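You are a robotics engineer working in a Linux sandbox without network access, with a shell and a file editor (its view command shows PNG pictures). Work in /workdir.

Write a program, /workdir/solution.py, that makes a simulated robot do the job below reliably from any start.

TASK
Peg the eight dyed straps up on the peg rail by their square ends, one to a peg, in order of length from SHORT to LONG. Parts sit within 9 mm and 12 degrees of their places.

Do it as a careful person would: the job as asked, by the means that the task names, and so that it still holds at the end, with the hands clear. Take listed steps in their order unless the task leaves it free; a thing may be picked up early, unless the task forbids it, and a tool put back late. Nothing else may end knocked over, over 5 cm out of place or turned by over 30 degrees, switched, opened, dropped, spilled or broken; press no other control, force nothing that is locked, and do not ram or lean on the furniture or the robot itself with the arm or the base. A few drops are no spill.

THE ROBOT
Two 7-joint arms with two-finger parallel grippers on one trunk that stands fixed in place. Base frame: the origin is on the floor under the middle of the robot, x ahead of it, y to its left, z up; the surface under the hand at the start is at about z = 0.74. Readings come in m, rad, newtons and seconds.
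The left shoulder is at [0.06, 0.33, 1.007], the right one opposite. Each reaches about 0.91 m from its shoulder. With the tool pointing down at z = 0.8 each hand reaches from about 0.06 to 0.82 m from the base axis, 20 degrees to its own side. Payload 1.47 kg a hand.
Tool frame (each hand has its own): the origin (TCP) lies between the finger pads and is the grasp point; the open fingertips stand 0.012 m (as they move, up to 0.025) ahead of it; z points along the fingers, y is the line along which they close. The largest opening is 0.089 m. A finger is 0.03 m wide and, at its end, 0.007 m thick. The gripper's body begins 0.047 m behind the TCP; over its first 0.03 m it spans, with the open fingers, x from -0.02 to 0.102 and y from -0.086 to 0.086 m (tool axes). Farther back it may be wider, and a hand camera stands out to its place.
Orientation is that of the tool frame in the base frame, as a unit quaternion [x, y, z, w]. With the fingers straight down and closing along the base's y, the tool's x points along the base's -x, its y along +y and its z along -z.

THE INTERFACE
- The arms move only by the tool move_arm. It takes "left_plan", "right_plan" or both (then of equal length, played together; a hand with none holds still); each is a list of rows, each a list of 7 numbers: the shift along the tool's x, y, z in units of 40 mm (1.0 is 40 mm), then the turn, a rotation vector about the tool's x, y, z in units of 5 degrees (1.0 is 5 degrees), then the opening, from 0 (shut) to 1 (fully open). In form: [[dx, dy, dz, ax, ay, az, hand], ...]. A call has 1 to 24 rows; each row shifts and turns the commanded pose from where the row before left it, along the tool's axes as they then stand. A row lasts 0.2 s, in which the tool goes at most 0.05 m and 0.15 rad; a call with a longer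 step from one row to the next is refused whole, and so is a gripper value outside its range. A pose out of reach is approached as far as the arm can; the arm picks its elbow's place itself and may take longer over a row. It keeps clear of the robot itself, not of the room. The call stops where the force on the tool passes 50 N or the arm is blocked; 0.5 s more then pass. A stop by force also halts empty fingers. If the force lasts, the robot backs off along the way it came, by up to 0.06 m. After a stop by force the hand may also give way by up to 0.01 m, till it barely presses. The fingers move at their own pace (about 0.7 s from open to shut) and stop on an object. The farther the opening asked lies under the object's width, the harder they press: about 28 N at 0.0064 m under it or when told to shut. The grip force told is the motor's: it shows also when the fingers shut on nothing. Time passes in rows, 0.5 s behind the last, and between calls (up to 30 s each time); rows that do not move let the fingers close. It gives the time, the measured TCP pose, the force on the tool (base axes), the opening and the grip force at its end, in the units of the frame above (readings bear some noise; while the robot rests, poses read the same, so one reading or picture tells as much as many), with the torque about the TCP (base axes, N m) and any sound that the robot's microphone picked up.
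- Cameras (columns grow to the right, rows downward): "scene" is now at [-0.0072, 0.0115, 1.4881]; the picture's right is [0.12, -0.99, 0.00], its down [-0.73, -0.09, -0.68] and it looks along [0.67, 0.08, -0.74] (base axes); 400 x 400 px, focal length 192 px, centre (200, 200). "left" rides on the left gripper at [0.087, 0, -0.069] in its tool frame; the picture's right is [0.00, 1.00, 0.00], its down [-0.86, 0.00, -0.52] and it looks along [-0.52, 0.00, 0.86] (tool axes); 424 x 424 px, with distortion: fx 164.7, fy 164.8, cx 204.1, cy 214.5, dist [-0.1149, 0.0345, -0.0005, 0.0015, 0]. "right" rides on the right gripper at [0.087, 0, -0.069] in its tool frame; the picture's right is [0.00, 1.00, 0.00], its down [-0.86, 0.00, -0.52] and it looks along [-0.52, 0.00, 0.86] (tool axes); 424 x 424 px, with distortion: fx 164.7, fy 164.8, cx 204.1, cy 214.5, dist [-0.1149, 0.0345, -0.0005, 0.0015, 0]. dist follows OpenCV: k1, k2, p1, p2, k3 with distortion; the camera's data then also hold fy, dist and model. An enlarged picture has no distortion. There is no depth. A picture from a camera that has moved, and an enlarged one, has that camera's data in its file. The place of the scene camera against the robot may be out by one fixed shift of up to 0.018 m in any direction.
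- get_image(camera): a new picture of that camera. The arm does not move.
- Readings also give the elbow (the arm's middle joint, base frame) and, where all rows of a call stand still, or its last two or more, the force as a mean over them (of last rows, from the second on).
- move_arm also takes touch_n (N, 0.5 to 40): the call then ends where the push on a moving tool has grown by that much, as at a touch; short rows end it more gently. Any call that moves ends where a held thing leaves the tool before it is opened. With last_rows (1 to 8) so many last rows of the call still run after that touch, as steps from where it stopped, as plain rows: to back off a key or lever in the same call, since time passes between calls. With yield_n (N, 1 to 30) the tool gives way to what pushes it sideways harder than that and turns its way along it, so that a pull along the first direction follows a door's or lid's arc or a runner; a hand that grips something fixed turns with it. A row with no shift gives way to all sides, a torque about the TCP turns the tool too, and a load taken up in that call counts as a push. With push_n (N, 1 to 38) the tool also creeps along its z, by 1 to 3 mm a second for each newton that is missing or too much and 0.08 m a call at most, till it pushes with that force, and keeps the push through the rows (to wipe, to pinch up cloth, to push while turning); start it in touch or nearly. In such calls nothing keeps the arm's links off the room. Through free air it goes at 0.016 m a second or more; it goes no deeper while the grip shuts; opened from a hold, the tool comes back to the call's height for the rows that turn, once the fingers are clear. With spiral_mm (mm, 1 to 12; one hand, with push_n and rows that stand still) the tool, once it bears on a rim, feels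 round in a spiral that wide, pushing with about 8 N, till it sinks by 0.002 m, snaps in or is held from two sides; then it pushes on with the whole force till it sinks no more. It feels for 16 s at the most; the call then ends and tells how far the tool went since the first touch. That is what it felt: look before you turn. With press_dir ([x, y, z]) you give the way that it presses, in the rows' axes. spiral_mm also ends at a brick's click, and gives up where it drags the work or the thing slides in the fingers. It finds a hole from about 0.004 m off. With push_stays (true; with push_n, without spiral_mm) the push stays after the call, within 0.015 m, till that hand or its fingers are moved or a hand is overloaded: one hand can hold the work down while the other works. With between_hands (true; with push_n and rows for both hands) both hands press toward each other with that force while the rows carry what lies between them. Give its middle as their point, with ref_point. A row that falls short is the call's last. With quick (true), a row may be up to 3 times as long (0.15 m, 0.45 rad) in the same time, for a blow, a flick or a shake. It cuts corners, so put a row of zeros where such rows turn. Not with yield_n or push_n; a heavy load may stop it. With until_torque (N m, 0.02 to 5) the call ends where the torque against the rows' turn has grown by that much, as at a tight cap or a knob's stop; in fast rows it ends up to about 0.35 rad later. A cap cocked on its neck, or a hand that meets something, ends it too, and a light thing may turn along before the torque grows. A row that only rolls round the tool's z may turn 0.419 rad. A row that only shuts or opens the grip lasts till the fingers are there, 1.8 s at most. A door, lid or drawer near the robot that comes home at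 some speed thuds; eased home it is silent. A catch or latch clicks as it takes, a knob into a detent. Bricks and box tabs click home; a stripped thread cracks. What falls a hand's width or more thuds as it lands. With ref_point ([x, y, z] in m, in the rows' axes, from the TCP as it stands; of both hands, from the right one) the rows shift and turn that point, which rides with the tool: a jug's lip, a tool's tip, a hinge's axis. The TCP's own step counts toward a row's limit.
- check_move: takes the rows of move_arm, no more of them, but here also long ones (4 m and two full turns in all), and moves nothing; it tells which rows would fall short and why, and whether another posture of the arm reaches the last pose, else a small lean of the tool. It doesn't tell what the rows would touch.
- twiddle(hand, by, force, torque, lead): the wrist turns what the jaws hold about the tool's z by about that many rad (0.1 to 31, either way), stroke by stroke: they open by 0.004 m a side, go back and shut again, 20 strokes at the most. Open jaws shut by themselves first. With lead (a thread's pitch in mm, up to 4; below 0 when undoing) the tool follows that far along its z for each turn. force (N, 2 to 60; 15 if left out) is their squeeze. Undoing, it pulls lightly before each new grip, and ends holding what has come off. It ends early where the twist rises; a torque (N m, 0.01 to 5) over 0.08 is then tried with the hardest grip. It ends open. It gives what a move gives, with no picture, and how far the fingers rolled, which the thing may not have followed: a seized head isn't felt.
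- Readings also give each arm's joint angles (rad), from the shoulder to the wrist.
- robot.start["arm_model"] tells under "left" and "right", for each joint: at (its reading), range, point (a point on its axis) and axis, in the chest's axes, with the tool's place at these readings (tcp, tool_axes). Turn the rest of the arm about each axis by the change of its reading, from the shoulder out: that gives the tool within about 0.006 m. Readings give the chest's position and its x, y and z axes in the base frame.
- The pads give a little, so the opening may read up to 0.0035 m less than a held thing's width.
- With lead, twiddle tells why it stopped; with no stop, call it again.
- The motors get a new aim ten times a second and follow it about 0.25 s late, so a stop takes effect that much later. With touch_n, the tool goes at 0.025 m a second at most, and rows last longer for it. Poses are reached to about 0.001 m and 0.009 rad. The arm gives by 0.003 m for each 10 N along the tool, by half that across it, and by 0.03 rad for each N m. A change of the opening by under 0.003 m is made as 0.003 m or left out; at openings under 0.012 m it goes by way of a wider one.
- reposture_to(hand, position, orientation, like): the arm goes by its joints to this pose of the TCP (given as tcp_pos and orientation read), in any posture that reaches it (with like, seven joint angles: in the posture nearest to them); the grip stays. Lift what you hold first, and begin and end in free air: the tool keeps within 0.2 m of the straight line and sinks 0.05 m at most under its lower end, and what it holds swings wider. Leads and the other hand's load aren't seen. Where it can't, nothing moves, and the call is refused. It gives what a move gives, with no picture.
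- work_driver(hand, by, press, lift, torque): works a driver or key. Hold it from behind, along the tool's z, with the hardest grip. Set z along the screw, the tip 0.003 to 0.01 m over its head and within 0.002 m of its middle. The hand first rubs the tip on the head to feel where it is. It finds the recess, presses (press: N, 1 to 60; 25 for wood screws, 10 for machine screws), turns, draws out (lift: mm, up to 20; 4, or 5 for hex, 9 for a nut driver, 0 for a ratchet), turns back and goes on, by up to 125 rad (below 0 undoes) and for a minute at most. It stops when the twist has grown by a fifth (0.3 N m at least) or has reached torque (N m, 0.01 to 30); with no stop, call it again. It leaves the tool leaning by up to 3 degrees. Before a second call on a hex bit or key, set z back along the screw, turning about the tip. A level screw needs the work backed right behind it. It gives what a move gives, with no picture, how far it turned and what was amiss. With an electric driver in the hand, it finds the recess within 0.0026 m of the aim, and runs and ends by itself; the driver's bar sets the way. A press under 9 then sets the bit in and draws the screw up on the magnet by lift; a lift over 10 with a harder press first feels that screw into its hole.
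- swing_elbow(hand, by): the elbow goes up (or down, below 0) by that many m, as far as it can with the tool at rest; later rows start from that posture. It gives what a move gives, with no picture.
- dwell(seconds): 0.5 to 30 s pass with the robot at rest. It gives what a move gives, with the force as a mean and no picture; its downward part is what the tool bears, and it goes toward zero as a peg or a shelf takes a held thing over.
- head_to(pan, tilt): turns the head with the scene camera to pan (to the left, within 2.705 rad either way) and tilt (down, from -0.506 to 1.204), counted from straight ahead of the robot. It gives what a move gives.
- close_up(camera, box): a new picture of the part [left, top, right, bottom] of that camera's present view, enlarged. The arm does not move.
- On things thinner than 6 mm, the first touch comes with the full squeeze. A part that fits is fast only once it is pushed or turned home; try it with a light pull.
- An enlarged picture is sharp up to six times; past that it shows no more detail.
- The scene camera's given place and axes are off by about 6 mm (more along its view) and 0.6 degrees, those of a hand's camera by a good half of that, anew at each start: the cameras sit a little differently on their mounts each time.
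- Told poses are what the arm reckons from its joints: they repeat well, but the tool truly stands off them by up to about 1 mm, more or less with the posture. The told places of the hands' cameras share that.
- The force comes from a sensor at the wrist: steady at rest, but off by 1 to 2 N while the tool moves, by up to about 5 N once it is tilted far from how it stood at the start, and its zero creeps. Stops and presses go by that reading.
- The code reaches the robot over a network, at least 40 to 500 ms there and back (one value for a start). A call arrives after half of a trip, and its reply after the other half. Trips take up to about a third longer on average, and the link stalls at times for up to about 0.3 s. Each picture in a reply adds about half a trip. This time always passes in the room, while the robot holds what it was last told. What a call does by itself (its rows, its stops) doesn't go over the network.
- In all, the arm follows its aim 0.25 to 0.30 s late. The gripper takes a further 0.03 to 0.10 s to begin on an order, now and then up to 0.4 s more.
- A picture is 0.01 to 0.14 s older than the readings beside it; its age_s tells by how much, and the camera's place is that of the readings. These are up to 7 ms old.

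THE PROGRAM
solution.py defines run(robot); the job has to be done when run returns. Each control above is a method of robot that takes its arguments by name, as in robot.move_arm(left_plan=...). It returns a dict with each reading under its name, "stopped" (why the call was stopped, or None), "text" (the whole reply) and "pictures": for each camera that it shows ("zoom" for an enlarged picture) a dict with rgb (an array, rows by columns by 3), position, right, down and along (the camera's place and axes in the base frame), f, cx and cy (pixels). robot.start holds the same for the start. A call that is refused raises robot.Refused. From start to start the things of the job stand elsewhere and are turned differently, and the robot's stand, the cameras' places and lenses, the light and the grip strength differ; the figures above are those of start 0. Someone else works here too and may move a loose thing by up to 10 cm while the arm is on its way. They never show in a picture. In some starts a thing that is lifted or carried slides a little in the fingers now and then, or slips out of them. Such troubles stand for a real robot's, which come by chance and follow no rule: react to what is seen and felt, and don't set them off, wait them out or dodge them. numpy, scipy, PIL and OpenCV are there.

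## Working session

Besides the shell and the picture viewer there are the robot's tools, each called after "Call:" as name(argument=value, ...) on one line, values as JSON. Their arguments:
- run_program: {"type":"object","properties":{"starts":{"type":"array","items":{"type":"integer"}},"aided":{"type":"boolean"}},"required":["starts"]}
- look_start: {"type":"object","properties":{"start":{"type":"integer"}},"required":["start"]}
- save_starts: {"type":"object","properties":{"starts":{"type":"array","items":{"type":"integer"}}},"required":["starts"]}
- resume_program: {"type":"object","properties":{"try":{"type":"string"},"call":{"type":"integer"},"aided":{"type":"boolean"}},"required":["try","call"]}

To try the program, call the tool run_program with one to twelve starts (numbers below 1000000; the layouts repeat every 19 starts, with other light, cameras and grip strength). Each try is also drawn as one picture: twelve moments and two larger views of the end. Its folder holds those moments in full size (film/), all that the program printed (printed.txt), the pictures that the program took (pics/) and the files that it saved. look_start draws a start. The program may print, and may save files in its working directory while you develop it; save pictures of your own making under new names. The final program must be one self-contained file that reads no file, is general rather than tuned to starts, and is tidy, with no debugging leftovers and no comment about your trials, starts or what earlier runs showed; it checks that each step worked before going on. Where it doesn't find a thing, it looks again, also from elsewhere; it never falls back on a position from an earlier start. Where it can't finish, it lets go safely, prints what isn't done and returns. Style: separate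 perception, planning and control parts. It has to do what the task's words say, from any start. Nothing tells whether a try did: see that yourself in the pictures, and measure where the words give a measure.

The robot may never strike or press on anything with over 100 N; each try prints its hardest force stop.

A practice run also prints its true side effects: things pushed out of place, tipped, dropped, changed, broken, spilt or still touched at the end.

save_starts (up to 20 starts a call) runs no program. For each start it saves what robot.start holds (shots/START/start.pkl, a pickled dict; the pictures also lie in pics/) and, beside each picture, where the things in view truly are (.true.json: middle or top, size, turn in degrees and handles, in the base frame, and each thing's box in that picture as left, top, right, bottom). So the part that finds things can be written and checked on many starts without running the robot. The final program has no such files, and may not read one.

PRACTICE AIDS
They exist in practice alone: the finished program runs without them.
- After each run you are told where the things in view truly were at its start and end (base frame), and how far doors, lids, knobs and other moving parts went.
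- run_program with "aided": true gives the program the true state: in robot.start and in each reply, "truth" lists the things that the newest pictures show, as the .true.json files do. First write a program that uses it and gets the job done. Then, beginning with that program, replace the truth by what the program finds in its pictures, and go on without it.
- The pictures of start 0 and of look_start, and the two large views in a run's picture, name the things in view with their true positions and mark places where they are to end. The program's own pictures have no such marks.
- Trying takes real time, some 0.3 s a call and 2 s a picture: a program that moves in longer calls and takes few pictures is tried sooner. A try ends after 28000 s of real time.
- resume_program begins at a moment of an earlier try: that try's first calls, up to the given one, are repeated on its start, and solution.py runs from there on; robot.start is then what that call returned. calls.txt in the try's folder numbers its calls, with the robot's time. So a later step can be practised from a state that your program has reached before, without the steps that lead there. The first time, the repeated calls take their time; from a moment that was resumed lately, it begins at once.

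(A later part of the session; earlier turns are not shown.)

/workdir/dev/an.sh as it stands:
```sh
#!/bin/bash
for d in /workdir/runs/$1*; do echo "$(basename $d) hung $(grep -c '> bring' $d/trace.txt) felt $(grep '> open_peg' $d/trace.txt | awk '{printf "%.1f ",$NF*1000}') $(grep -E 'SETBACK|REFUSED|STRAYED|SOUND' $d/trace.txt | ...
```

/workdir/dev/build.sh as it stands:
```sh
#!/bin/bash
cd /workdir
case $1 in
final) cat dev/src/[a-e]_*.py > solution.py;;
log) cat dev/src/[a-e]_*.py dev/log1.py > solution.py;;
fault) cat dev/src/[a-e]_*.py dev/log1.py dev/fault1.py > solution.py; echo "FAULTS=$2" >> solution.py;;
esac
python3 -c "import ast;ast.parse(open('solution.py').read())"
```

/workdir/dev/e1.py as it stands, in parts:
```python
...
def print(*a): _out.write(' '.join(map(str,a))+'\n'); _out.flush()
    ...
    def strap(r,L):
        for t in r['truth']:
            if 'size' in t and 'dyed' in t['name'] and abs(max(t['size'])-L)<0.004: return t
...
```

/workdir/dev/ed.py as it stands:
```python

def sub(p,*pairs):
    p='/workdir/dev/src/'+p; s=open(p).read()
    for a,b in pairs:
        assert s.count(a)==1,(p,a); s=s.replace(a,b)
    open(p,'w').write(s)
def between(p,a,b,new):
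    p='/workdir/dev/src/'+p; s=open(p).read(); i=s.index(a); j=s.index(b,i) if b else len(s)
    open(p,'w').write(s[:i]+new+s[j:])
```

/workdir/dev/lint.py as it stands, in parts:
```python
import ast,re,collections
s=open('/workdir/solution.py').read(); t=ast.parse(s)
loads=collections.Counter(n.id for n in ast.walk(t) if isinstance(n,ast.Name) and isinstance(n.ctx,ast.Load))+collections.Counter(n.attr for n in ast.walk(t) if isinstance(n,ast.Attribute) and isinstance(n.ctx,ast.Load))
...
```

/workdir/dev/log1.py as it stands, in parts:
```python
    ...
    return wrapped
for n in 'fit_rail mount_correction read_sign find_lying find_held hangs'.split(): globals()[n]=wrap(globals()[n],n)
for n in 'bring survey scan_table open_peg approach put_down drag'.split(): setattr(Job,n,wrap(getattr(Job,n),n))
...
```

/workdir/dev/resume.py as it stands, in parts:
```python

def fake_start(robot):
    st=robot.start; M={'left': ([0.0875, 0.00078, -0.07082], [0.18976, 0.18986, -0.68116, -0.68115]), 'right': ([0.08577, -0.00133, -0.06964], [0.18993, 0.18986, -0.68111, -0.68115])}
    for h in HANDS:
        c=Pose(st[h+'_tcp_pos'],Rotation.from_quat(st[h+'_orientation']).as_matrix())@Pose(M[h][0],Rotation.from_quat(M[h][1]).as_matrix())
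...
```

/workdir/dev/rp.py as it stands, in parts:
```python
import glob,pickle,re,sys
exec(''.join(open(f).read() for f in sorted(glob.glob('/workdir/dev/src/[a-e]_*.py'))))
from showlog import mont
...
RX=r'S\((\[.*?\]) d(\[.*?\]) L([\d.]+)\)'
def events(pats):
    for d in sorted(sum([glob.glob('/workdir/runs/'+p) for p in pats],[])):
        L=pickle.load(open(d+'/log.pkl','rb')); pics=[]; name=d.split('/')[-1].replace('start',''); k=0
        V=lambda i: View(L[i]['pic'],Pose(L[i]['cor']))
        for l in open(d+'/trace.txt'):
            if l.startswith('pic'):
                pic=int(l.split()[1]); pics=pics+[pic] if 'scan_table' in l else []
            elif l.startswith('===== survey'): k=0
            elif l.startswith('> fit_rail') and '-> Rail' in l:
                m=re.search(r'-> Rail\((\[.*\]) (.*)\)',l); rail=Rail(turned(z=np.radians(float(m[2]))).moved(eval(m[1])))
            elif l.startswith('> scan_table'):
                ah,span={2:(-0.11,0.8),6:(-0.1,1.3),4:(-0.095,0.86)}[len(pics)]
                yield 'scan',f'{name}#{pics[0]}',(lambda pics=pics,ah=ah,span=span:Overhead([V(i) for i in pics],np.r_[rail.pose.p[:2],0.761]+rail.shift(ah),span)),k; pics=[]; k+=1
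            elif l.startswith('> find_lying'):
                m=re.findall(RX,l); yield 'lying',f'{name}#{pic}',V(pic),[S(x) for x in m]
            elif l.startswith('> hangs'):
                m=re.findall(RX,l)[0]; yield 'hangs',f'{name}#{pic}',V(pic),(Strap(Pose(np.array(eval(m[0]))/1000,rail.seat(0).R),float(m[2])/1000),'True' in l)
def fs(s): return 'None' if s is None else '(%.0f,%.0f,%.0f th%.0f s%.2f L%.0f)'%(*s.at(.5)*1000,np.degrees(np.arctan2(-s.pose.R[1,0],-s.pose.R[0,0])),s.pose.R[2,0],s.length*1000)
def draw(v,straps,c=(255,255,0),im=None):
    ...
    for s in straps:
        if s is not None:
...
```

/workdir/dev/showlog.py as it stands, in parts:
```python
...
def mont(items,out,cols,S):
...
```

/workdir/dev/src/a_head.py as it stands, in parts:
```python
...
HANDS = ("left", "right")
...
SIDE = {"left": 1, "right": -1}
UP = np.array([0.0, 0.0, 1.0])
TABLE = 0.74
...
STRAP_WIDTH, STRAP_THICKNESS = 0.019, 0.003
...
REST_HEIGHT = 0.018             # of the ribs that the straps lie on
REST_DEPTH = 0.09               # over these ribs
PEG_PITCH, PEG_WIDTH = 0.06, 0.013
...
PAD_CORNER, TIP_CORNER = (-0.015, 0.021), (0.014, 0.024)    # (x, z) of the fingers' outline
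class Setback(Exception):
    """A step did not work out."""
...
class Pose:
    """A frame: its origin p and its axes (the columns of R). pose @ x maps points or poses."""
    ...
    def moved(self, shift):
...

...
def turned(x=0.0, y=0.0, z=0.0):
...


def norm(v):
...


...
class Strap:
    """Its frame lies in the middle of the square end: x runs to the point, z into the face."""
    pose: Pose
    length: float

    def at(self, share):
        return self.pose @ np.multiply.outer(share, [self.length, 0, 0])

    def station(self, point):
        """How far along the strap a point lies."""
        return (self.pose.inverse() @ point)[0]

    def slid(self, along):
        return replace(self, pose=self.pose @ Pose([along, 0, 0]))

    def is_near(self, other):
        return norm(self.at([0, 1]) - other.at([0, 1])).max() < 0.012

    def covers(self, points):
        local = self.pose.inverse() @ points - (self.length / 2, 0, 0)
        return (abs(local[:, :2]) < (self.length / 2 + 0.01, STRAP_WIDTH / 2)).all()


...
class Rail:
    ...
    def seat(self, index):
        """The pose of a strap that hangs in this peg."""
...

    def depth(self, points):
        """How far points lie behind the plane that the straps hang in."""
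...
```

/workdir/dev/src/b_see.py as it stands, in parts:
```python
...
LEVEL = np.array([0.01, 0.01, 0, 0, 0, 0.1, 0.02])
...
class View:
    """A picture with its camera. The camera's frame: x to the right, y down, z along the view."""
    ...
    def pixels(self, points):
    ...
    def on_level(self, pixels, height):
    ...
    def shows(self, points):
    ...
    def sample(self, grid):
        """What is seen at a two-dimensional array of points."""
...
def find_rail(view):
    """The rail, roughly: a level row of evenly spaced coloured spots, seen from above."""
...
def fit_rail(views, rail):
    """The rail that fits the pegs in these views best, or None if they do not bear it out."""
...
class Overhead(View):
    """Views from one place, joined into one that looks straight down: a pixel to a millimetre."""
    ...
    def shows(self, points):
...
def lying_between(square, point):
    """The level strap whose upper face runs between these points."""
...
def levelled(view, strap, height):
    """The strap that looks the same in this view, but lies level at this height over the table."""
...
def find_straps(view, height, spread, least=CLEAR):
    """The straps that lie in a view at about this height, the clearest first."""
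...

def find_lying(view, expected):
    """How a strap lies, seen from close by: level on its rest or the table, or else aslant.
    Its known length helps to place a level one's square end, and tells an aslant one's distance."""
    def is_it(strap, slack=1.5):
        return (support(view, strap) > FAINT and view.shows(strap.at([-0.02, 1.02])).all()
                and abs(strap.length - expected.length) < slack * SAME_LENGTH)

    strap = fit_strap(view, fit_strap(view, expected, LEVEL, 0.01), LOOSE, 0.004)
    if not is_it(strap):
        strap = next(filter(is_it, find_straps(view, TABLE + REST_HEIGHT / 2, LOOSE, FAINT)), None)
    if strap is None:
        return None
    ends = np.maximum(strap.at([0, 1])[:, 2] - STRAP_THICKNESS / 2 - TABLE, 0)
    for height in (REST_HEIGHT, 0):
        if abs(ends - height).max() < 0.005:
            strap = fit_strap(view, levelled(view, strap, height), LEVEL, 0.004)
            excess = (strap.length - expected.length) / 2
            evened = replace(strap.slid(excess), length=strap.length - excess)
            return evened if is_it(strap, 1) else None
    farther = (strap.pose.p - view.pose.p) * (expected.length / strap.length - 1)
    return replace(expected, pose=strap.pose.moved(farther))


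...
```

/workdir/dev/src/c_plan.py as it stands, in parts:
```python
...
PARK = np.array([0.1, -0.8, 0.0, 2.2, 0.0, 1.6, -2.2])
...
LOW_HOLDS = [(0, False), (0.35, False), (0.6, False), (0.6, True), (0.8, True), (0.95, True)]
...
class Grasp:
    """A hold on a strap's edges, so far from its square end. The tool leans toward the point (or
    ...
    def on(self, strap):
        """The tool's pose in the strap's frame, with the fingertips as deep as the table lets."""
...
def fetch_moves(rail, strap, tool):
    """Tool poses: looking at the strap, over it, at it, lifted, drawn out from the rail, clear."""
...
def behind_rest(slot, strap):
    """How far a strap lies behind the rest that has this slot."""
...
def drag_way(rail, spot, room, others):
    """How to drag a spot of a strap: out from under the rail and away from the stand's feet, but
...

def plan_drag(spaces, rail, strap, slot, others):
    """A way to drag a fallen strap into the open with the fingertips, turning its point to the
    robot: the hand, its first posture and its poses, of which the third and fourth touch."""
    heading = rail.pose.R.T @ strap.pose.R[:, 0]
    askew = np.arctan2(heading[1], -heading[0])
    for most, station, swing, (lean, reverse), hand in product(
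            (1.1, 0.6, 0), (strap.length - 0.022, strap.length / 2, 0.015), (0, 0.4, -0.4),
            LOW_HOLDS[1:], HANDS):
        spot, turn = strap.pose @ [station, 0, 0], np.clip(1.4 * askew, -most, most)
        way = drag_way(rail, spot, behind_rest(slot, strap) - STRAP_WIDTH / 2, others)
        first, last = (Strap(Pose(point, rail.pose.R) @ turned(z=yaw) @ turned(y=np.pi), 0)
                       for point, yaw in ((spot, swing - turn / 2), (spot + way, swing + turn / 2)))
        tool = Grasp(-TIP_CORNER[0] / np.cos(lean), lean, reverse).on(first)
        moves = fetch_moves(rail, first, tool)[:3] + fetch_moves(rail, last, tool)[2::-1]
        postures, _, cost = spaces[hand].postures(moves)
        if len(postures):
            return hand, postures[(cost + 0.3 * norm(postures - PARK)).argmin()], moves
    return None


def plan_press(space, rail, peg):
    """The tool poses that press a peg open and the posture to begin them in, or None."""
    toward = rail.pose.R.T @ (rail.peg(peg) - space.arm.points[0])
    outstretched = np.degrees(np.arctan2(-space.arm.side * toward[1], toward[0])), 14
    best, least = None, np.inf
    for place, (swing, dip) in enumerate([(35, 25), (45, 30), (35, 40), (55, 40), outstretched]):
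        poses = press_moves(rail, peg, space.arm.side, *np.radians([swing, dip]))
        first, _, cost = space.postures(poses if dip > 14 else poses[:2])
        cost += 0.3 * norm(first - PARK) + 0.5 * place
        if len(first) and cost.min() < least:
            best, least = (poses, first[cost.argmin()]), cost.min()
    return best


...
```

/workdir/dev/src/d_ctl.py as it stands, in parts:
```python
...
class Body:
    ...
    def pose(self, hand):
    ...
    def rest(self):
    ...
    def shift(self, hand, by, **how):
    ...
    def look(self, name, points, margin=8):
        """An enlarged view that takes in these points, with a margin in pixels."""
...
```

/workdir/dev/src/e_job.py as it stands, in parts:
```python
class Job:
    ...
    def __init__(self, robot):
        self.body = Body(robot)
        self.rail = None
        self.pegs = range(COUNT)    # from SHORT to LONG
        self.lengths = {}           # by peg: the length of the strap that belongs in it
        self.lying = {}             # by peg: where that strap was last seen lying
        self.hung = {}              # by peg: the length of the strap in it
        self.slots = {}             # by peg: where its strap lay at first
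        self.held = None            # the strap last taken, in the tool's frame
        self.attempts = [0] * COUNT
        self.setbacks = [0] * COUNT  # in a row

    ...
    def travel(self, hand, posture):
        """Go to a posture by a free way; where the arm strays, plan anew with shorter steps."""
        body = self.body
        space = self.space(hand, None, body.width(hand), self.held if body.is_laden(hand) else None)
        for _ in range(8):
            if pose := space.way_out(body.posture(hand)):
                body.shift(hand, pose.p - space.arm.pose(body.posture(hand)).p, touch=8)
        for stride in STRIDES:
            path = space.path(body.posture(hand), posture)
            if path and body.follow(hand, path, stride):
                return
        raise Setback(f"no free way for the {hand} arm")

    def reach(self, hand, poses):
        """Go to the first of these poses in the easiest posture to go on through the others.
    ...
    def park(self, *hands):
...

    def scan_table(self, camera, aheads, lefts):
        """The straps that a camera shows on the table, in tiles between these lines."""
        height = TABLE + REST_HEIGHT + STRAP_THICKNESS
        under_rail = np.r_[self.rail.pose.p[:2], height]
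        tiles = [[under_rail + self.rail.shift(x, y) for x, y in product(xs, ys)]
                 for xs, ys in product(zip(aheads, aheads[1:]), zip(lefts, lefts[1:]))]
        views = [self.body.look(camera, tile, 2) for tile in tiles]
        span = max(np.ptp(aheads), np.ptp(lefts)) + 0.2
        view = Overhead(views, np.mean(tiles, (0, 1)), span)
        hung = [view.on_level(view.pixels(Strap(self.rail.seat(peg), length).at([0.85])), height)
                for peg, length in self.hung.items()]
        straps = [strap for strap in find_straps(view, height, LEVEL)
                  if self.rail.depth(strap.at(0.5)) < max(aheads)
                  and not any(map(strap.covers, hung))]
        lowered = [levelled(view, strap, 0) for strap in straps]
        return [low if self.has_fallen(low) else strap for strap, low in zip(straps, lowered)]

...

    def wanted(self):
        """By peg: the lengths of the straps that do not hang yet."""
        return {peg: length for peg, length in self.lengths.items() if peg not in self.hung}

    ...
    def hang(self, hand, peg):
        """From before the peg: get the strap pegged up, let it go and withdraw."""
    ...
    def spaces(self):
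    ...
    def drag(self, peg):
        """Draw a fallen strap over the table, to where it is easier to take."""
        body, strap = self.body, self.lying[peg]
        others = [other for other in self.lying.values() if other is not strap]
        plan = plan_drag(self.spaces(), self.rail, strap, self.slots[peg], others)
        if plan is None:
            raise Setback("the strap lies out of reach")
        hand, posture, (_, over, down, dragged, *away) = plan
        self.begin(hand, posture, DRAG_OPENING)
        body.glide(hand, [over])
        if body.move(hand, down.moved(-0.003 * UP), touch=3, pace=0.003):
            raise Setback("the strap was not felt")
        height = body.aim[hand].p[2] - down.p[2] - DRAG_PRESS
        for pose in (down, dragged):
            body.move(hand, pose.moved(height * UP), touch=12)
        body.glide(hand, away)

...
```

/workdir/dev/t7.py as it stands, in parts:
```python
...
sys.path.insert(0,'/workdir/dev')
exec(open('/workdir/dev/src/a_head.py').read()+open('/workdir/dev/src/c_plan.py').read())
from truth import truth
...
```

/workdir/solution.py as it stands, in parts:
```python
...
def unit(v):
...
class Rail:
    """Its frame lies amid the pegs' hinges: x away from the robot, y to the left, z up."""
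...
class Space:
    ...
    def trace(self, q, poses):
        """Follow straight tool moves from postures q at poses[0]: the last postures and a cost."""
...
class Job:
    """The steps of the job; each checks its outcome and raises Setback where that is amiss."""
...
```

```bash
cd /workdir/dev && cat showlog.py | head -30; cat > q1.py <<'E'
from rp import *
import json
from PIL import Image
def load(d,i):
    j=json.load(open(f'{d}/pics/{i:03d}_zoom.json')); j['rgb']=np.array(Image.open(f'{d}/pics/{i:03d}_zoom.png').convert('RGB')); return j
d='/workdir/runs/041_start608068'
r=find_rail(View(load(d,9))); r=fit_rail([View(load(d,10))],r); print(r.pose.p, r.pose.R[1,0])
mid=np.r_[r.pose.p[:2],0.761]+r.shift(-0.11)
O=lambda ids: Overhead([View(load(d,i)) for i in ids],mid,0.8)
a,b,c=O([27,28]),O([214,215]),O([408,409])
def hp(v):
    g=np.log(v.rgb+15); return cv2.GaussianBlur(g,(0,0),1)-cv2.GaussianBlur(g,(0,0),8)
ims=[]
for n in (b,c):
    D=np.log(cv2.GaussianBlur(n.rgb,(0,0),1)+15)-np.log(cv2.GaussianBlur(a.rgb,(0,0),1)+15)
    ims.append(np.hstack([n.rgb,np.clip(128+D*300,0,255)]))
Image.fromarray(np.vstack(ims)[::1,::1].astype(np.uint8)).resize((1400,1400)).save('/tmp/m.png')
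E
OMP_NUM_THREADS=1 python3 q1.py; ls ../runs/*/log.pkl | wc -l
```

```text
import sys,pickle,numpy as np
from PIL import Image, ImageDraw
def mont(items,out,cols,S):
    W=Image.new('RGB',(cols*S,((len(items)-1)//cols+1)*S))
    for i,(rgb,t) in enumerate(items):
        im=Image.fromarray(np.clip(rgb,0,255).astype(np.uint8)); k=S/max(im.size); im=im.resize((int(im.size[0]*k),int(im.size[1]*k)),Image.LANCZOS)
        ImageDraw.Draw(im).text((3,3),t,fill=(255,255,0)); W.paste(im,((i%cols)*S,(i//cols)*S))
    W.save(out)
if __name__=='__main__':
    L=pickle.load(open(sys.argv[1]+'/log.pkl','rb')); tags=sys.argv[4:]
    it=[(e['pic']['rgb'],f"{i} {e['tag'][:2]} {e['cam']}") for i,e in enumerate(L) if 'pic' in e and (not tags or e['tag'][0] in tags or str(i) in tags)]
    mont(it,'/tmp/m.png',int(sys.argv[2]),int(sys.argv[3])); print(len(it),it[0][0].shape)
[0.77883756 0.04512836 1.04951625] -0.0016023209968538486
61
```

View /tmp/m.png

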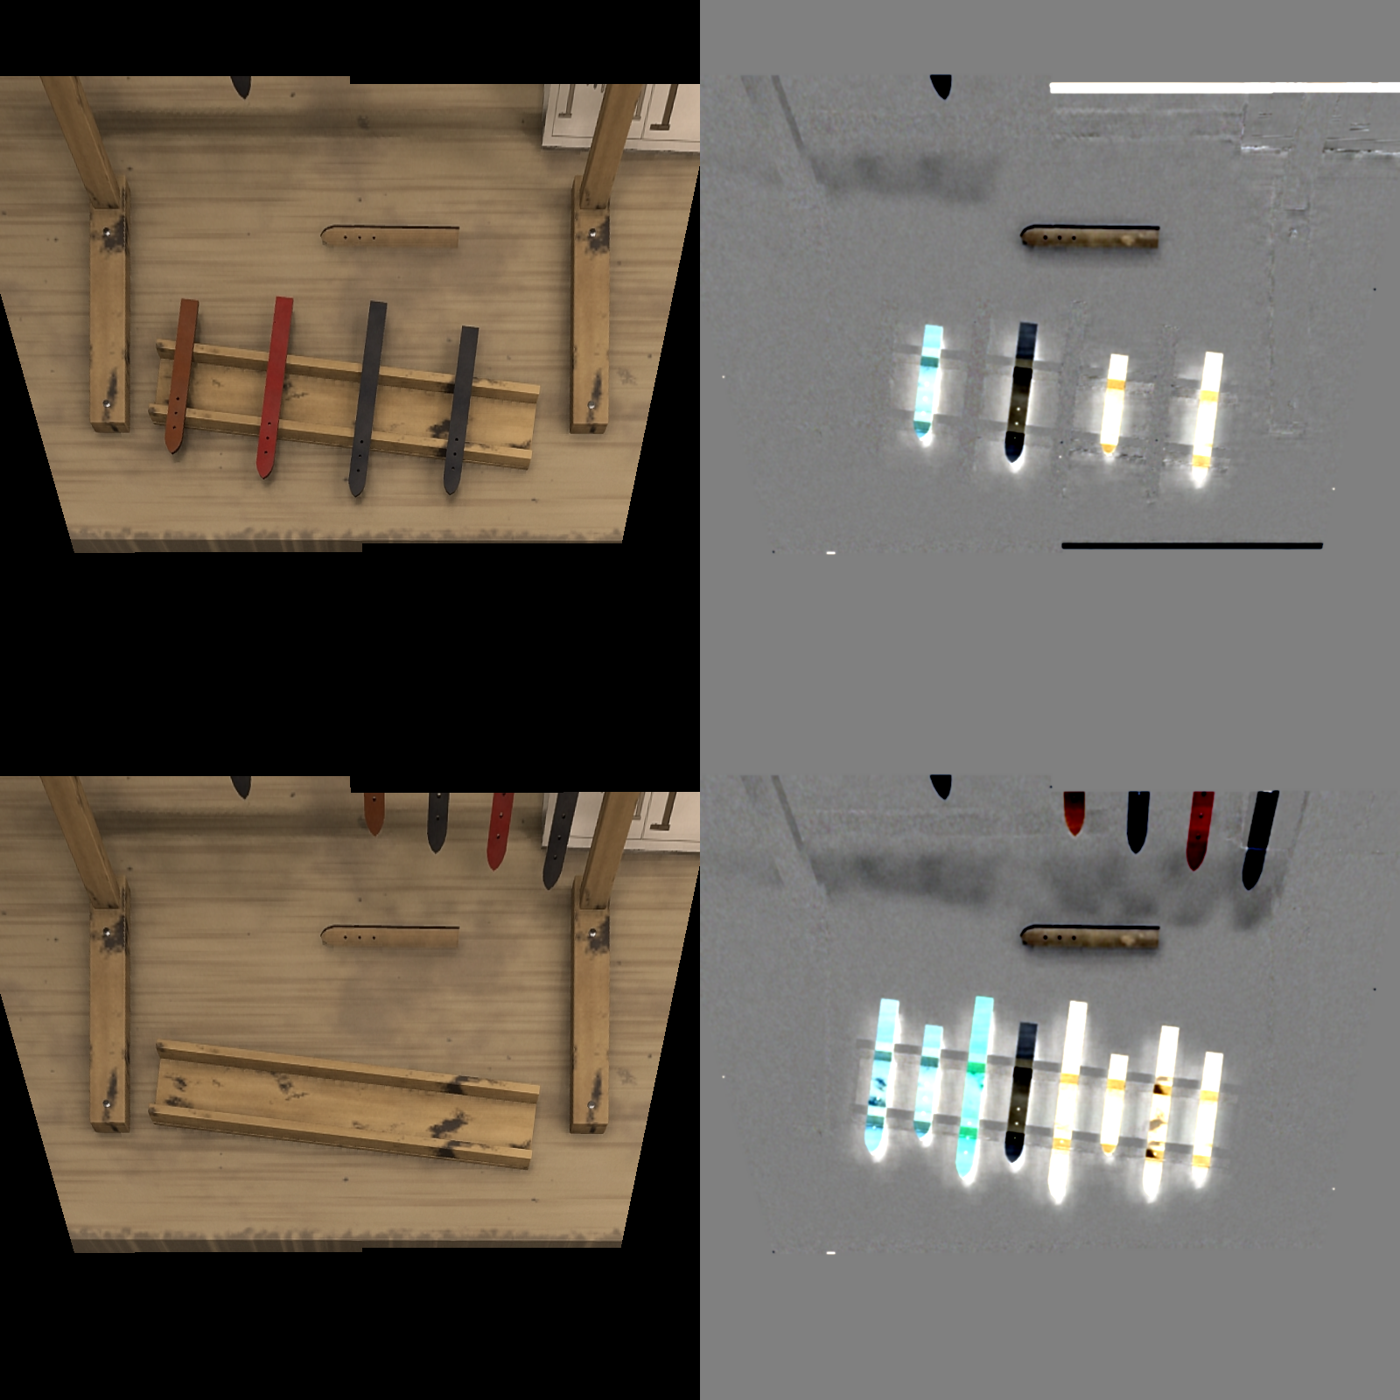

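```bash
cd /workdir/dev && diff -rq src bak/v4 | head; python3 - <<'E'
from ed import *
sub('a_head.py',
('''    pose: Pose
    length: float

    def at(''','''    pose: Pose
    length: float
    on_edge: bool = False       # then the frame only marks the line of its upper edge

    def at('''))
sub('b_see.py',
('''def find_lying(view, expected):''','''def find_standing(view, earlier, height):
    """Straps that stand on an edge: slender patches that have turned dark since an earlier view."""
    grid = view.on_level(np.indices(view.rgb.shape[:2]).T, height)
    now, before = (cv2.blur(some.sample(grid).mean(2), (2, 2)) for some in (view, earlier))
    labels, _ = ndimage.label((now < 0.65 * before) & view.shows(grid))
    straps = []
    for label in np.flatnonzero(np.bincount(labels.flat) > 100)[1:]:
        patch = grid[labels == label]
        middle = patch.mean(0)
        axes = np.linalg.svd(patch - middle, full_matrices=False)[2]
        local = (patch - middle) @ axes.T
        ends = middle + np.outer([local[:, 0].min(), local[:, 0].max()], axes[0])
        if np.ptp(local[:, 1]) < 2 * STRAP_WIDTH < np.ptp(local[:, 0]) / 2:
            straps.append(replace(lying_between(*ends), on_edge=True))
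    return straps


def find_lying(view, expected):'''))
between('c_plan.py','def plan_drag(','def plan_press(','''def strokes(rail, strap, slot, others):
    """Strokes of the fingertips (start, way, turn): across a strap that stands on an edge, to tip
    it over, or else such as drag it into the open and turn its point to the robot."""
    heading = rail.pose.R.T @ strap.pose.R[:, 0]
    if strap.on_edge:
        across = np.copysign(1, heading[1]) * np.cross(UP, strap.pose.R[:, 0])
        return [(strap.at(share) - 0.03 * side * across, 0.045 * side * across, 0)
                for side, share in product((1, -1), (0.5, 0.2, 0.8))]
    askew, room = np.arctan2(heading[1], -heading[0]), behind_rest(slot, strap) - STRAP_WIDTH / 2
    spots = strap.at(np.array([strap.length - 0.022, strap.length / 2, 0.015]) / strap.length)
    return [(spot, drag_way(rail, spot, room, others), np.clip(1.4 * askew, -most, most))
            for most, spot in product((1.1, 0.6, 0), spots)]


def plan_drag(spaces, rail, strap, slot, others):
    """A way to make one of these strokes: the hand, its first posture and its poses, of which the
    third and fourth begin and end the stroke."""
    for (spot, way, turn), swing, (lean, reverse), hand in product(
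            strokes(rail, strap, slot, others), (0, 0.4, -0.4), LOW_HOLDS[1:], HANDS):
        first, last = (Strap(Pose(point, rail.pose.R) @ turned(z=yaw) @ turned(y=np.pi), 0)
                       for point, yaw in ((spot, swing - turn / 2), (spot + way, swing + turn / 2)))
        tool = Grasp(-TIP_CORNER[0] / np.cos(lean), lean, reverse).on(first)
        moves = fetch_moves(rail, first, tool)[:3] + fetch_moves(rail, last, tool)[2::-1]
        postures, _, cost = spaces[hand].postures(moves)
        if len(postures):
            return hand, postures[(cost + 0.3 * norm(postures - PARK)).argmin()], moves
    return None


''')
between('e_job.py','    def scan_table(','    def wanted(','''    def overlook(self, camera, aheads, lefts):
        """A camera's view of the table, in tiles between these lines."""
        under_rail = np.r_[self.rail.pose.p[:2], STRAP_LEVEL]
        tiles = [[under_rail + self.rail.shift(x, y) for x, y in product(xs, ys)]
                 for xs, ys in product(zip(aheads, aheads[1:]), zip(lefts, lefts[1:]))]
        views = [self.body.look(camera, tile, 2) for tile in tiles]
        return Overhead(views, np.mean(tiles, (0, 1)), max(np.ptp(aheads), np.ptp(lefts)) + 0.2)

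    def on_table(self, view, straps, farthest):
        """Those of the straps in a view that are not too far behind the rail and do not hang."""
        hung = [view.pixels(Strap(self.rail.seat(peg), length).at([0.85]))
                for peg, length in self.hung.items()]
        return [strap for strap in straps if self.rail.depth(strap.at(0.5)) < farthest
                and not any(strap.covers(view.on_level(spot, STRAP_LEVEL)) for spot in hung)]

    def scan_table(self, view, farthest):
        """The straps that a view shows lying on the rest or the table."""
        straps = self.on_table(view, find_straps(view, STRAP_LEVEL, LEVEL), farthest)
        lowered = [levelled(view, strap, 0) for strap in straps]
        return [low if self.has_fallen(low) else strap for strap, low in zip(straps, lowered)]

    def has_fallen(self, strap):
        """Whether a strap lies on the table behind the rest."""
        return any(behind_rest(slot, strap) > -0.01 for slot in self.slots.values())

    def scans(self):
        """The straps seen on the table, from one viewpoint after another; last, those on edge."""
        near = self.overlook("scene", (-0.34, 0.12), (-0.3, 0, 0.3))
        self.first_view = self.first_view or near
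        yield self.scan_table(near, 0.12)
        wide = self.overlook("scene", (0.2, -0.1, -0.4), (-0.55, -0.18, 0.18, 0.55))
        yield self.scan_table(wide, 0.2)
        for hand in HANDS:
            over = self.rail.pose @ turned(y=2.75).moved([-0.16, 0.1 * SIDE[hand], 0.03])
            if self.reach(hand, [over]):
                close = self.overlook(hand, (0.15, -0.1, -0.33), (-0.33, 0, 0.33))
                self.park(hand)
                yield self.scan_table(close, 0.15)
        standing = filter(self.has_fallen, find_standing(near, self.first_view, STRAP_LEVEL))
        yield self.on_table(near, standing, 0.12)

''')
sub('a_head.py',('REST_DEPTH = 0.09 ','STRAP_LEVEL = TABLE + REST_HEIGHT + STRAP_THICKNESS\nREST_DEPTH = 0.09 '))
sub('e_job.py',
('''        self.held = None  ''','''        self.first_view = None      # of the table
        self.held = None  '''),
('''"""Draw a fallen strap over the table, to where it is easier to take."""''','''"""Tip a fallen strap over, or draw it over the table to where it is easier to take."""'''),
('''touch=3, pace=0.003):
            raise Setback("the strap was not felt")''','''touch=3, pace=0.003) and not strap.on_edge:
            raise Setback("the strap was not felt")'''),
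('''        body = self.body
        if self.setbacks[peg] % 3 == 2 and self.has_fallen(self.lying[peg]):
''','''        body, strap = self.body, self.lying[peg]
        if strap.on_edge or self.setbacks[peg] % 3 == 2 and self.has_fallen(strap):
'''))
E
cat > q2.py <<'E'
from rp import *
import json,time
from PIL import Image
def load(d,i):
    j=json.load(open(f'{d}/pics/{i:03d}_zoom.json')); j['rgb']=np.array(Image.open(f'{d}/pics/{i:03d}_zoom.png').convert('RGB')); return j
d='/workdir/runs/041_start608068'
r=find_rail(View(load(d,9))); r=fit_rail([View(load(d,10))],r)
mid=np.r_[r.pose.p[:2],0.761]+r.shift(-0.11)
O=lambda ids: Overhead([View(load(d,i)) for i in ids],mid,0.8)
a,b,c=O([27,28]),O([214,215]),O([408,409])
for n in (a,b,c):
    t=time.time(); print([fs(s) for s in find_standing(n,a,STRAP_LEVEL)],round(time.time()-t,2))
first={}; items=[]
for kind,name,mk,k in events(['03[0-9]*','040*']):
    if kind!='scan' or k: continue
    run=name.split('#')[0]; v=mk()
    if run not in first: first={run:(v,find_straps(v,STRAP_LEVEL,LEVEL))}; continue
    v0,slots=first[run]
    st=[s for s in find_standing(v,v0,STRAP_LEVEL) if any(behind_rest(sl,s)>-0.01 for sl in slots)]
    fl=find_straps(v,STRAP_LEVEL,LEVEL)
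    new=[s for s in st if not any(f.covers(s.at([.4,.6])) for f in fl)]
    if new: print(name,len(st),[fs(s) for s in new]); items.append((draw(v,new)[60:660],name))
print(len(items))
mont(items[:20],'/tmp/m.png',5,320)
E
ls ../runs/03*/log.pkl | wc -l; for d in ../runs/03* ../runs/040*; do [ -f $d/log.pkl ] || echo nolog $d; done | head -3; OMP_NUM_THREADS=1 timeout 570 python3 q2.py
```

```text
Only in bak/v4: final_solution.txt
16
nolog ../runs/030_start6668
nolog ../runs/031_start6668
nolog ../runs/032_start6668
[] 0.2
['(808,-1,760 th-90 s0.00 L158)'] 0.19
['(909,-194,759 th-12 s0.00 L117)', '(919,-125,759 th-8 s0.00 L90)', '(808,-1,760 th-90 s0.00 L158)'] 0.2Traceback (most recent call last):
  File "/workdir/dev/q2.py", line 14, in <module>
    for kind,name,mk,k in events(['03[0-9]*','040*']):
                          ~~~~~~^^^^^^^^^^^^^^^^^^^^^
  File "/workdir/dev/rp.py", line 10, in events
    L=pickle.load(open(d+'/log.pkl','rb')); pics=[]; name=d.split('/')[-1].replace('start',''); k=0
                  ~~~~^^^^^^^^^^^^^^^^^^^
FileNotFoundError: [Errno 2] No such file or directory: '/workdir/runs/030_start6668/log.pkl'
```

```bash
cd /workdir/dev && sed -i "s#        L=pickle.load(open(d+'/log.pkl','rb')); pics#        if not glob.glob(d+'/log.pkl'): continue\n        L=pickle.load(open(d+'/log.pkl','rb')); pics#" rp.py && sed -i "s#events(\['03\[0-9\]\*','040\*'\])#events(['02*','03[0-9]*','040*'])#" q2.py && OMP_NUM_THREADS=1 timeout 570 python3 q2.py 2>&1 | cut -c1-220 | tail -50
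```

```text
[] 0.19
['(808,-1,760 th-90 s0.00 L158)'] 0.18
['(909,-194,759 th-12 s0.00 L117)', '(919,-125,759 th-8 s0.00 L90)', '(808,-1,760 th-90 s0.00 L158)'] 0.19
035_532261#47 1 ['(882,-165,759 th-11 s0.00 L94)']
035_532261#53 1 ['(882,-165,759 th-11 s0.00 L94)']
035_665262#27 1 ['(813,24,759 th-43 s0.00 L152)']
038_25#49 1 ['(732,-47,759 th-4 s0.00 L82)']
038_28#32 2 ['(821,-154,760 th90 s0.00 L392)']
5
```

```bash
cd /workdir && md5sum solution.py && diff -r dev/src dev/bak/v4 | head -150 | cut -c1-110 | grep -c . ; python3 dev/lint.py 2>&1 | tail -5
```

```text
0b20b20be42519aa21377b3dafeb8410  solution.py
124
unused run 1487
undefined set()
spacing 44 'y\n\n'
1495 lines 'r pegs, from SHORT to LONG.")\n'
```

View /tmp/m.png

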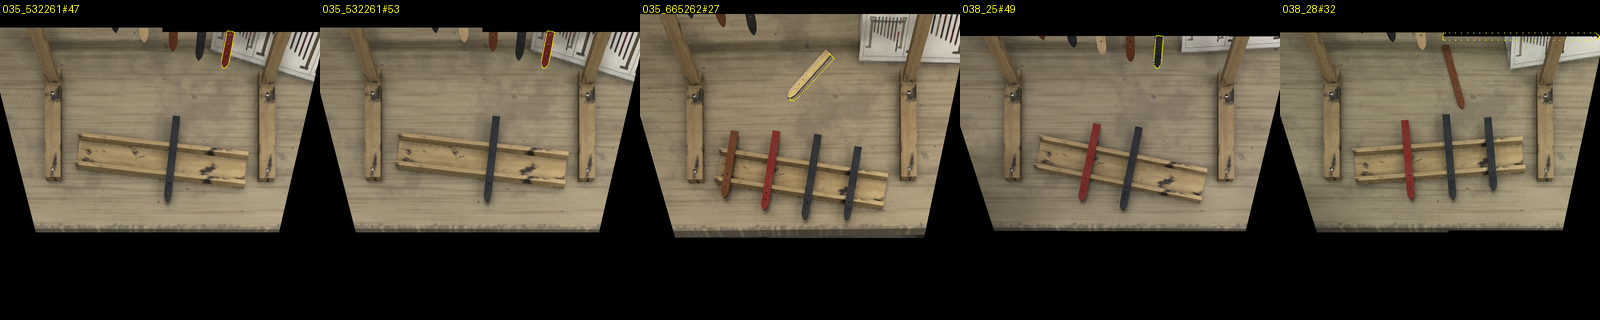

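```bash
cd /workdir && sed -i "s/'fit_rail mount_correction read_sign find_lying find_held hangs'/'fit_rail mount_correction read_sign find_lying find_held find_standing hangs'/" dev/log1.py && dev/build.sh log && awk 'length>100' dev/src/*.py
```

```text
(no output)
```

Call:
run_program(starts=[608068])

```text
start 608068: the program ran to its end; ended at 600 s after 352 calls; force stops 0; side effects: none; picture: runs/042_start608068/film.png
truly, at the start (base frame, m): black dyed short strap middle [0.586, -0.022, 0.759], turned -97.0 degrees; brown dyed short strap middle [0.611, 0.184, 0.759], turned -97.0 degrees; black dyed short strap middle [0.574, -0.126, 0.759], turned -97.0 degrees; beige dyed short strap middle [0.598, 0.081, 0.759], turned -97.0 degrees; brown dyed short strap middle [0.617, 0.236, 0.759], turned -97.0 degrees; black dyed short strap middle [0.58, -0.074, 0.759], turned -97.0 degrees; red dyed short strap middle [0.604, 0.133, 0.759], turned -97.0 degrees; black dyed short strap middle [0.592, 0.029, 0.759], turned -97.0 degrees; third rail peg jaw middle [0.775, 0.14, 1.022], turned to -0.0 degrees (shut 0.0, open 27.0); second rail peg jaw middle [0.775, 0.2, 1.022], turned to -0.0 degrees (shut 0.0, open 27.0); fourth rail peg jaw middle [0.775, 0.08, 1.022], turned to -0.0 degrees (shut 0.0, open 27.0); first rail peg jaw middle [0.775, 0.26, 1.022], turned to -0.0 degrees (shut 0.0, open 27.0)
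truly, at the end (base frame, m): black dyed short strap middle [0.779, 0.259, 0.957], turned -90.0 degrees; brown dyed short strap middle [0.779, 0.199, 0.949], turned -90.0 degrees; black dyed short strap middle [0.779, 0.14, 0.94], turned -90.0 degrees; beige dyed short strap middle [0.779, 0.08, 0.934], turned -90.0 degrees; brown dyed short strap middle [0.779, 0.019, 0.927], turned -90.0 degrees; black dyed short strap middle [0.779, -0.042, 0.92], turned -90.0 degrees; red dyed short strap middle [0.779, -0.101, 0.914], turned -90.0 degrees; black dyed short strap middle [0.779, -0.161, 0.905], turned -90.0 degrees
truly, parts that move: third rail peg jaw turns from 0 (shut) to 27 (open) degrees: -0 at the start, -0 to 19.5 on the way, 5 at the end; second rail peg jaw turns from 0 (shut) to 27 (open) degrees: -0 at the start, -0 to 17.8 on the way, 4.8 at the end; fourth rail peg jaw turns from 0 (shut) to 27 (open) degrees: -0 at the start, -0 to 19.2 on the way, 5.1 at the end; first rail peg jaw turns from 0 (shut) to 27 (open) degrees: -0 at the start, -0 to 14.5 on the way, 5.1 at the end; fifth rail peg jaw turns from 0 (shut) to 27 (open) degrees: -0 at the start, -0 to 16.8 on the way, 4.9 at the end; sixth rail peg jaw turns from 0 (shut) to 27 (open) degrees: -0 at the start, -0 to 17.4 on the way, 4.8 at the end; seventh rail peg jaw turns from 0 (shut) to 27 (open) degrees: -0 at the start, -0 to 16.8 on the way, 4.8 at the end; eighth rail peg jaw turns from 0 (shut) to 27 (open) degrees: -0 at the start, -0 to 20.4 on the way, 5.1 at the end
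All straps hang in their pegs, from SHORT to LONG.
```

```bash
cd /workdir && dev/an.sh 042; grep -nE "=====|find_standing|SETBACK" runs/042_start608068/trace.txt | cut -c1-160; grep -n "" runs/041_start608068/calls.txt | sed -n '176,196p' | cut -c1-120
```

```text
042_start608068 hung 8 felt 1.1 0.3 0.3 -0.1 -1.3 -0.3 -0.2 -0.4  
26:===== survey _
39:===== approach _ 0
87:===== approach _ 1
136:===== approach _ 2
185:===== approach _ 3
233:===== approach _ 4
285:===== approach _ 5
332:===== approach _ 6
378:===== approach _ 7
425:===== survey _
176:176 303.2 s reposture_to
177:177 305.9 s reposture_to
178:178 306.4 s close_up
179:179 307.1 s close_up
180:180 307.8 s close_up
181:181 310.6 s close_up
182:182 311.3 s close_up
183:183 311.9 s close_up
184:184 312.6 s close_up
185:185 313.3 s close_up
186:186 314.0 s close_up
187:187 342.6 s reposture_to
188:188 344.3 s reposture_to
189:189 344.8 s close_up
190:190 345.4 s close_up
191:191 346.1 s close_up
192:192 346.7 s close_up
193:193 358.2 s reposture_to
194:194 359.9 s reposture_to
195:195 362.5 s reposture_to
196:196 364.3 s reposture_to
```

```bash
cd /workdir/dev && sed -n 168,178p ../runs/041_start608068/calls.txt | cut -c1-140; cat > mkres.py <<'E'
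import sys,base64,zlib
from rp import *
d='/workdir/runs/'+sys.argv[1]; hung=eval(sys.argv[2]); tried=eval(sys.argv[3])
L=pickle.load(open(d+'/log.pkl','rb')); T=open(d+'/trace.txt').read()
m=re.findall(r'fit_rail.*-> Rail\((\[.*\]) (.*)\)',T)[-1]
blk=T[T.index('> scan_table'):]; blk=blk[:blk.index('> survey')]
straps=re.findall(RX,blk)[:8]
cor={e['cam']:e['cor'].tolist() for e in L}
tiles=[e['pic'] for e in L if e['tag'][0] in('overlook','scan_table')][:2]
blob=base64.b64encode(zlib.compress(pickle.dumps([{k:(np.asarray(v).tolist() if k!='rgb' else (v.tobytes(),v.shape)) for k,v in t.items()} for t in tiles]))).decode()
src=''.join(open(f).read() for f in sorted(glob.glob('/workdir/dev/src/[a-e]_*.py')))+open('log1.py').read()+open('resume.py').read()+f'''
import base64,zlib
def S(m):
    p=np.array(eval(m[0]))/1000; a=unit(np.array(eval(m[1]))); y=unit(np.cross(a,UP))
    return Strap(Pose(p,np.column_stack([a,y,np.cross(a,y)])),float(m[2])/1000)
_init=Job.__init__
def init(s,robot):
    fake_start(robot); _init(s,robot)
    s.rail=Rail(turned(z=np.radians({m[1]})).moved({m[0]}))
    for k,v in {cor}.items(): s.body.correction[k]=Pose(v)
    st=sorted(map(S,{straps}),key=lambda x:x.length); s.pegs=range(8)[::{sys.argv[4]}]
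    s.slots=dict(zip(s.pegs,st)); s.lengths={{p:x.length for p,x in s.slots.items()}}
    s.hung={{p:s.lengths[p] for p in {hung}}}; s.lying={{p:x for p,x in s.slots.items() if p not in s.hung}}
    for p in {tried}: s.attempts[p]=1
    ts=pickle.loads(zlib.decompress(base64.b64decode("{blob}")))
    for t in ts: t['rgb']=np.frombuffer(t['rgb'][0],np.uint8).reshape(t['rgb'][1])
    s.first_view=Overhead([View(t,s.body.correction['scene']) for t in ts],np.r_[s.rail.pose.p[:2],STRAP_LEVEL]+s.rail.shift(-0.11),0.8)
    s.sight_rail=s.measure_rail=lambda:None
Job.__init__=init
'''
open('/workdir/solution.py','w').write(src); print(len(src),m,cor,len(straps),len(tiles))
E
python3 mkres.py 042_start608068 "[0,1,2]" "[0,1,2,3]" 1
```

```text
168 288.4 s move_arm
169 288.9 s close_up
170 291.3 s move_arm
171 292.5 s reposture_to
172 294.6 s reposture_to
173 296.8 s reposture_to
174 298.6 s reposture_to
175 301.3 s reposture_to
176 303.2 s reposture_to
177 305.9 s reposture_to
178 306.4 s close_up
845666 ('[0.78, 0.0503, 1.0259]', '0.25') {'scene': [-0.005145239359408487, 0.01468999980587979, 0.018523106505764667], 'left': [0.0019558812753964487, 0.0011703176127600685, -0.0021989229876349255], 'right': [0.0027286453113510027, -0.0009607608716560366, -0.0065869130525983335]} 8 2
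```

Call:
resume_program(try="041_start608068", call=177)

```text
start 608068: the program ran to its end; ended at 877 s after 306 calls; force stops 0; side effects: none; picture: runs/043_start608068/film.png
truly, at the start (base frame, m): black dyed short strap middle [0.586, -0.022, 0.759], turned -97.0 degrees; brown dyed short strap middle [0.611, 0.184, 0.759], turned -97.0 degrees; black dyed short strap middle [0.574, -0.126, 0.759], turned -97.0 degrees; beige dyed short strap middle [0.598, 0.081, 0.759], turned -97.0 degrees; brown dyed short strap middle [0.617, 0.236, 0.759], turned -97.0 degrees; black dyed short strap middle [0.58, -0.074, 0.759], turned -97.0 degrees; red dyed short strap middle [0.604, 0.133, 0.759], turned -97.0 degrees; black dyed short strap middle [0.592, 0.029, 0.759], turned -97.0 degrees; third rail peg jaw middle [0.775, 0.14, 1.022], turned to -0.0 degrees (shut 0.0, open 27.0); second rail peg jaw middle [0.775, 0.2, 1.022], turned to -0.0 degrees (shut 0.0, open 27.0); fourth rail peg jaw middle [0.775, 0.08, 1.022], turned to -0.0 degrees (shut 0.0, open 27.0); first rail peg jaw middle [0.775, 0.26, 1.022], turned to -0.0 degrees (shut 0.0, open 27.0)
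truly, at the end (base frame, m): black dyed short strap middle [0.779, 0.26, 0.956], turned -90.0 degrees; brown dyed short strap middle [0.779, 0.199, 0.949], turned -90.0 degrees; black dyed short strap middle [0.779, 0.14, 0.939], turned -90.0 degrees; beige dyed short strap middle [0.779, 0.08, 0.934], turned 90.0 degrees; brown dyed short strap middle [0.779, 0.02, 0.927], turned -90.0 degrees; black dyed short strap middle [0.779, -0.041, 0.921], turned -90.0 degrees; red dyed short strap middle [0.779, -0.101, 0.913], turned -90.0 degrees; black dyed short strap middle [0.779, -0.161, 0.905], turned -90.0 degrees
truly, parts that move: third rail peg jaw turns from 0 (shut) to 27 (open) degrees: -0 at the start, -0 to 18.2 on the way, 5 at the end; second rail peg jaw turns from 0 (shut) to 27 (open) degrees: -0 at the start, -0 to 16.3 on the way, 4.8 at the end; fourth rail peg jaw turns from 0 (shut) to 27 (open) degrees: -0 at the start, -0 to 18.7 on the way, 5.1 at the end; first rail peg jaw turns from 0 (shut) to 27 (open) degrees: -0 at the start, -0 to 14.9 on the way, 5.1 at the end; fifth rail peg jaw turns from 0 (shut) to 27 (open) degrees: -0 at the start, -0 to 17.6 on the way, 4.9 at the end; sixth rail peg jaw turns from 0 (shut) to 27 (open) degrees: -0 at the start, -0 to 17.9 on the way, 4.8 at the end; seventh rail peg jaw turns from 0 (shut) to 27 (open) degrees: -0 at the start, -0 to 17.1 on the way, 4.8 at the end; eighth rail peg jaw turns from 0 (shut) to 27 (open) degrees: -0 at the start, -0 to 19.4 on the way, 5.1 at the end
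Peg 5: the strap slipped from the fingers; looking again.
All straps hang in their pegs, from SHORT to LONG.
```

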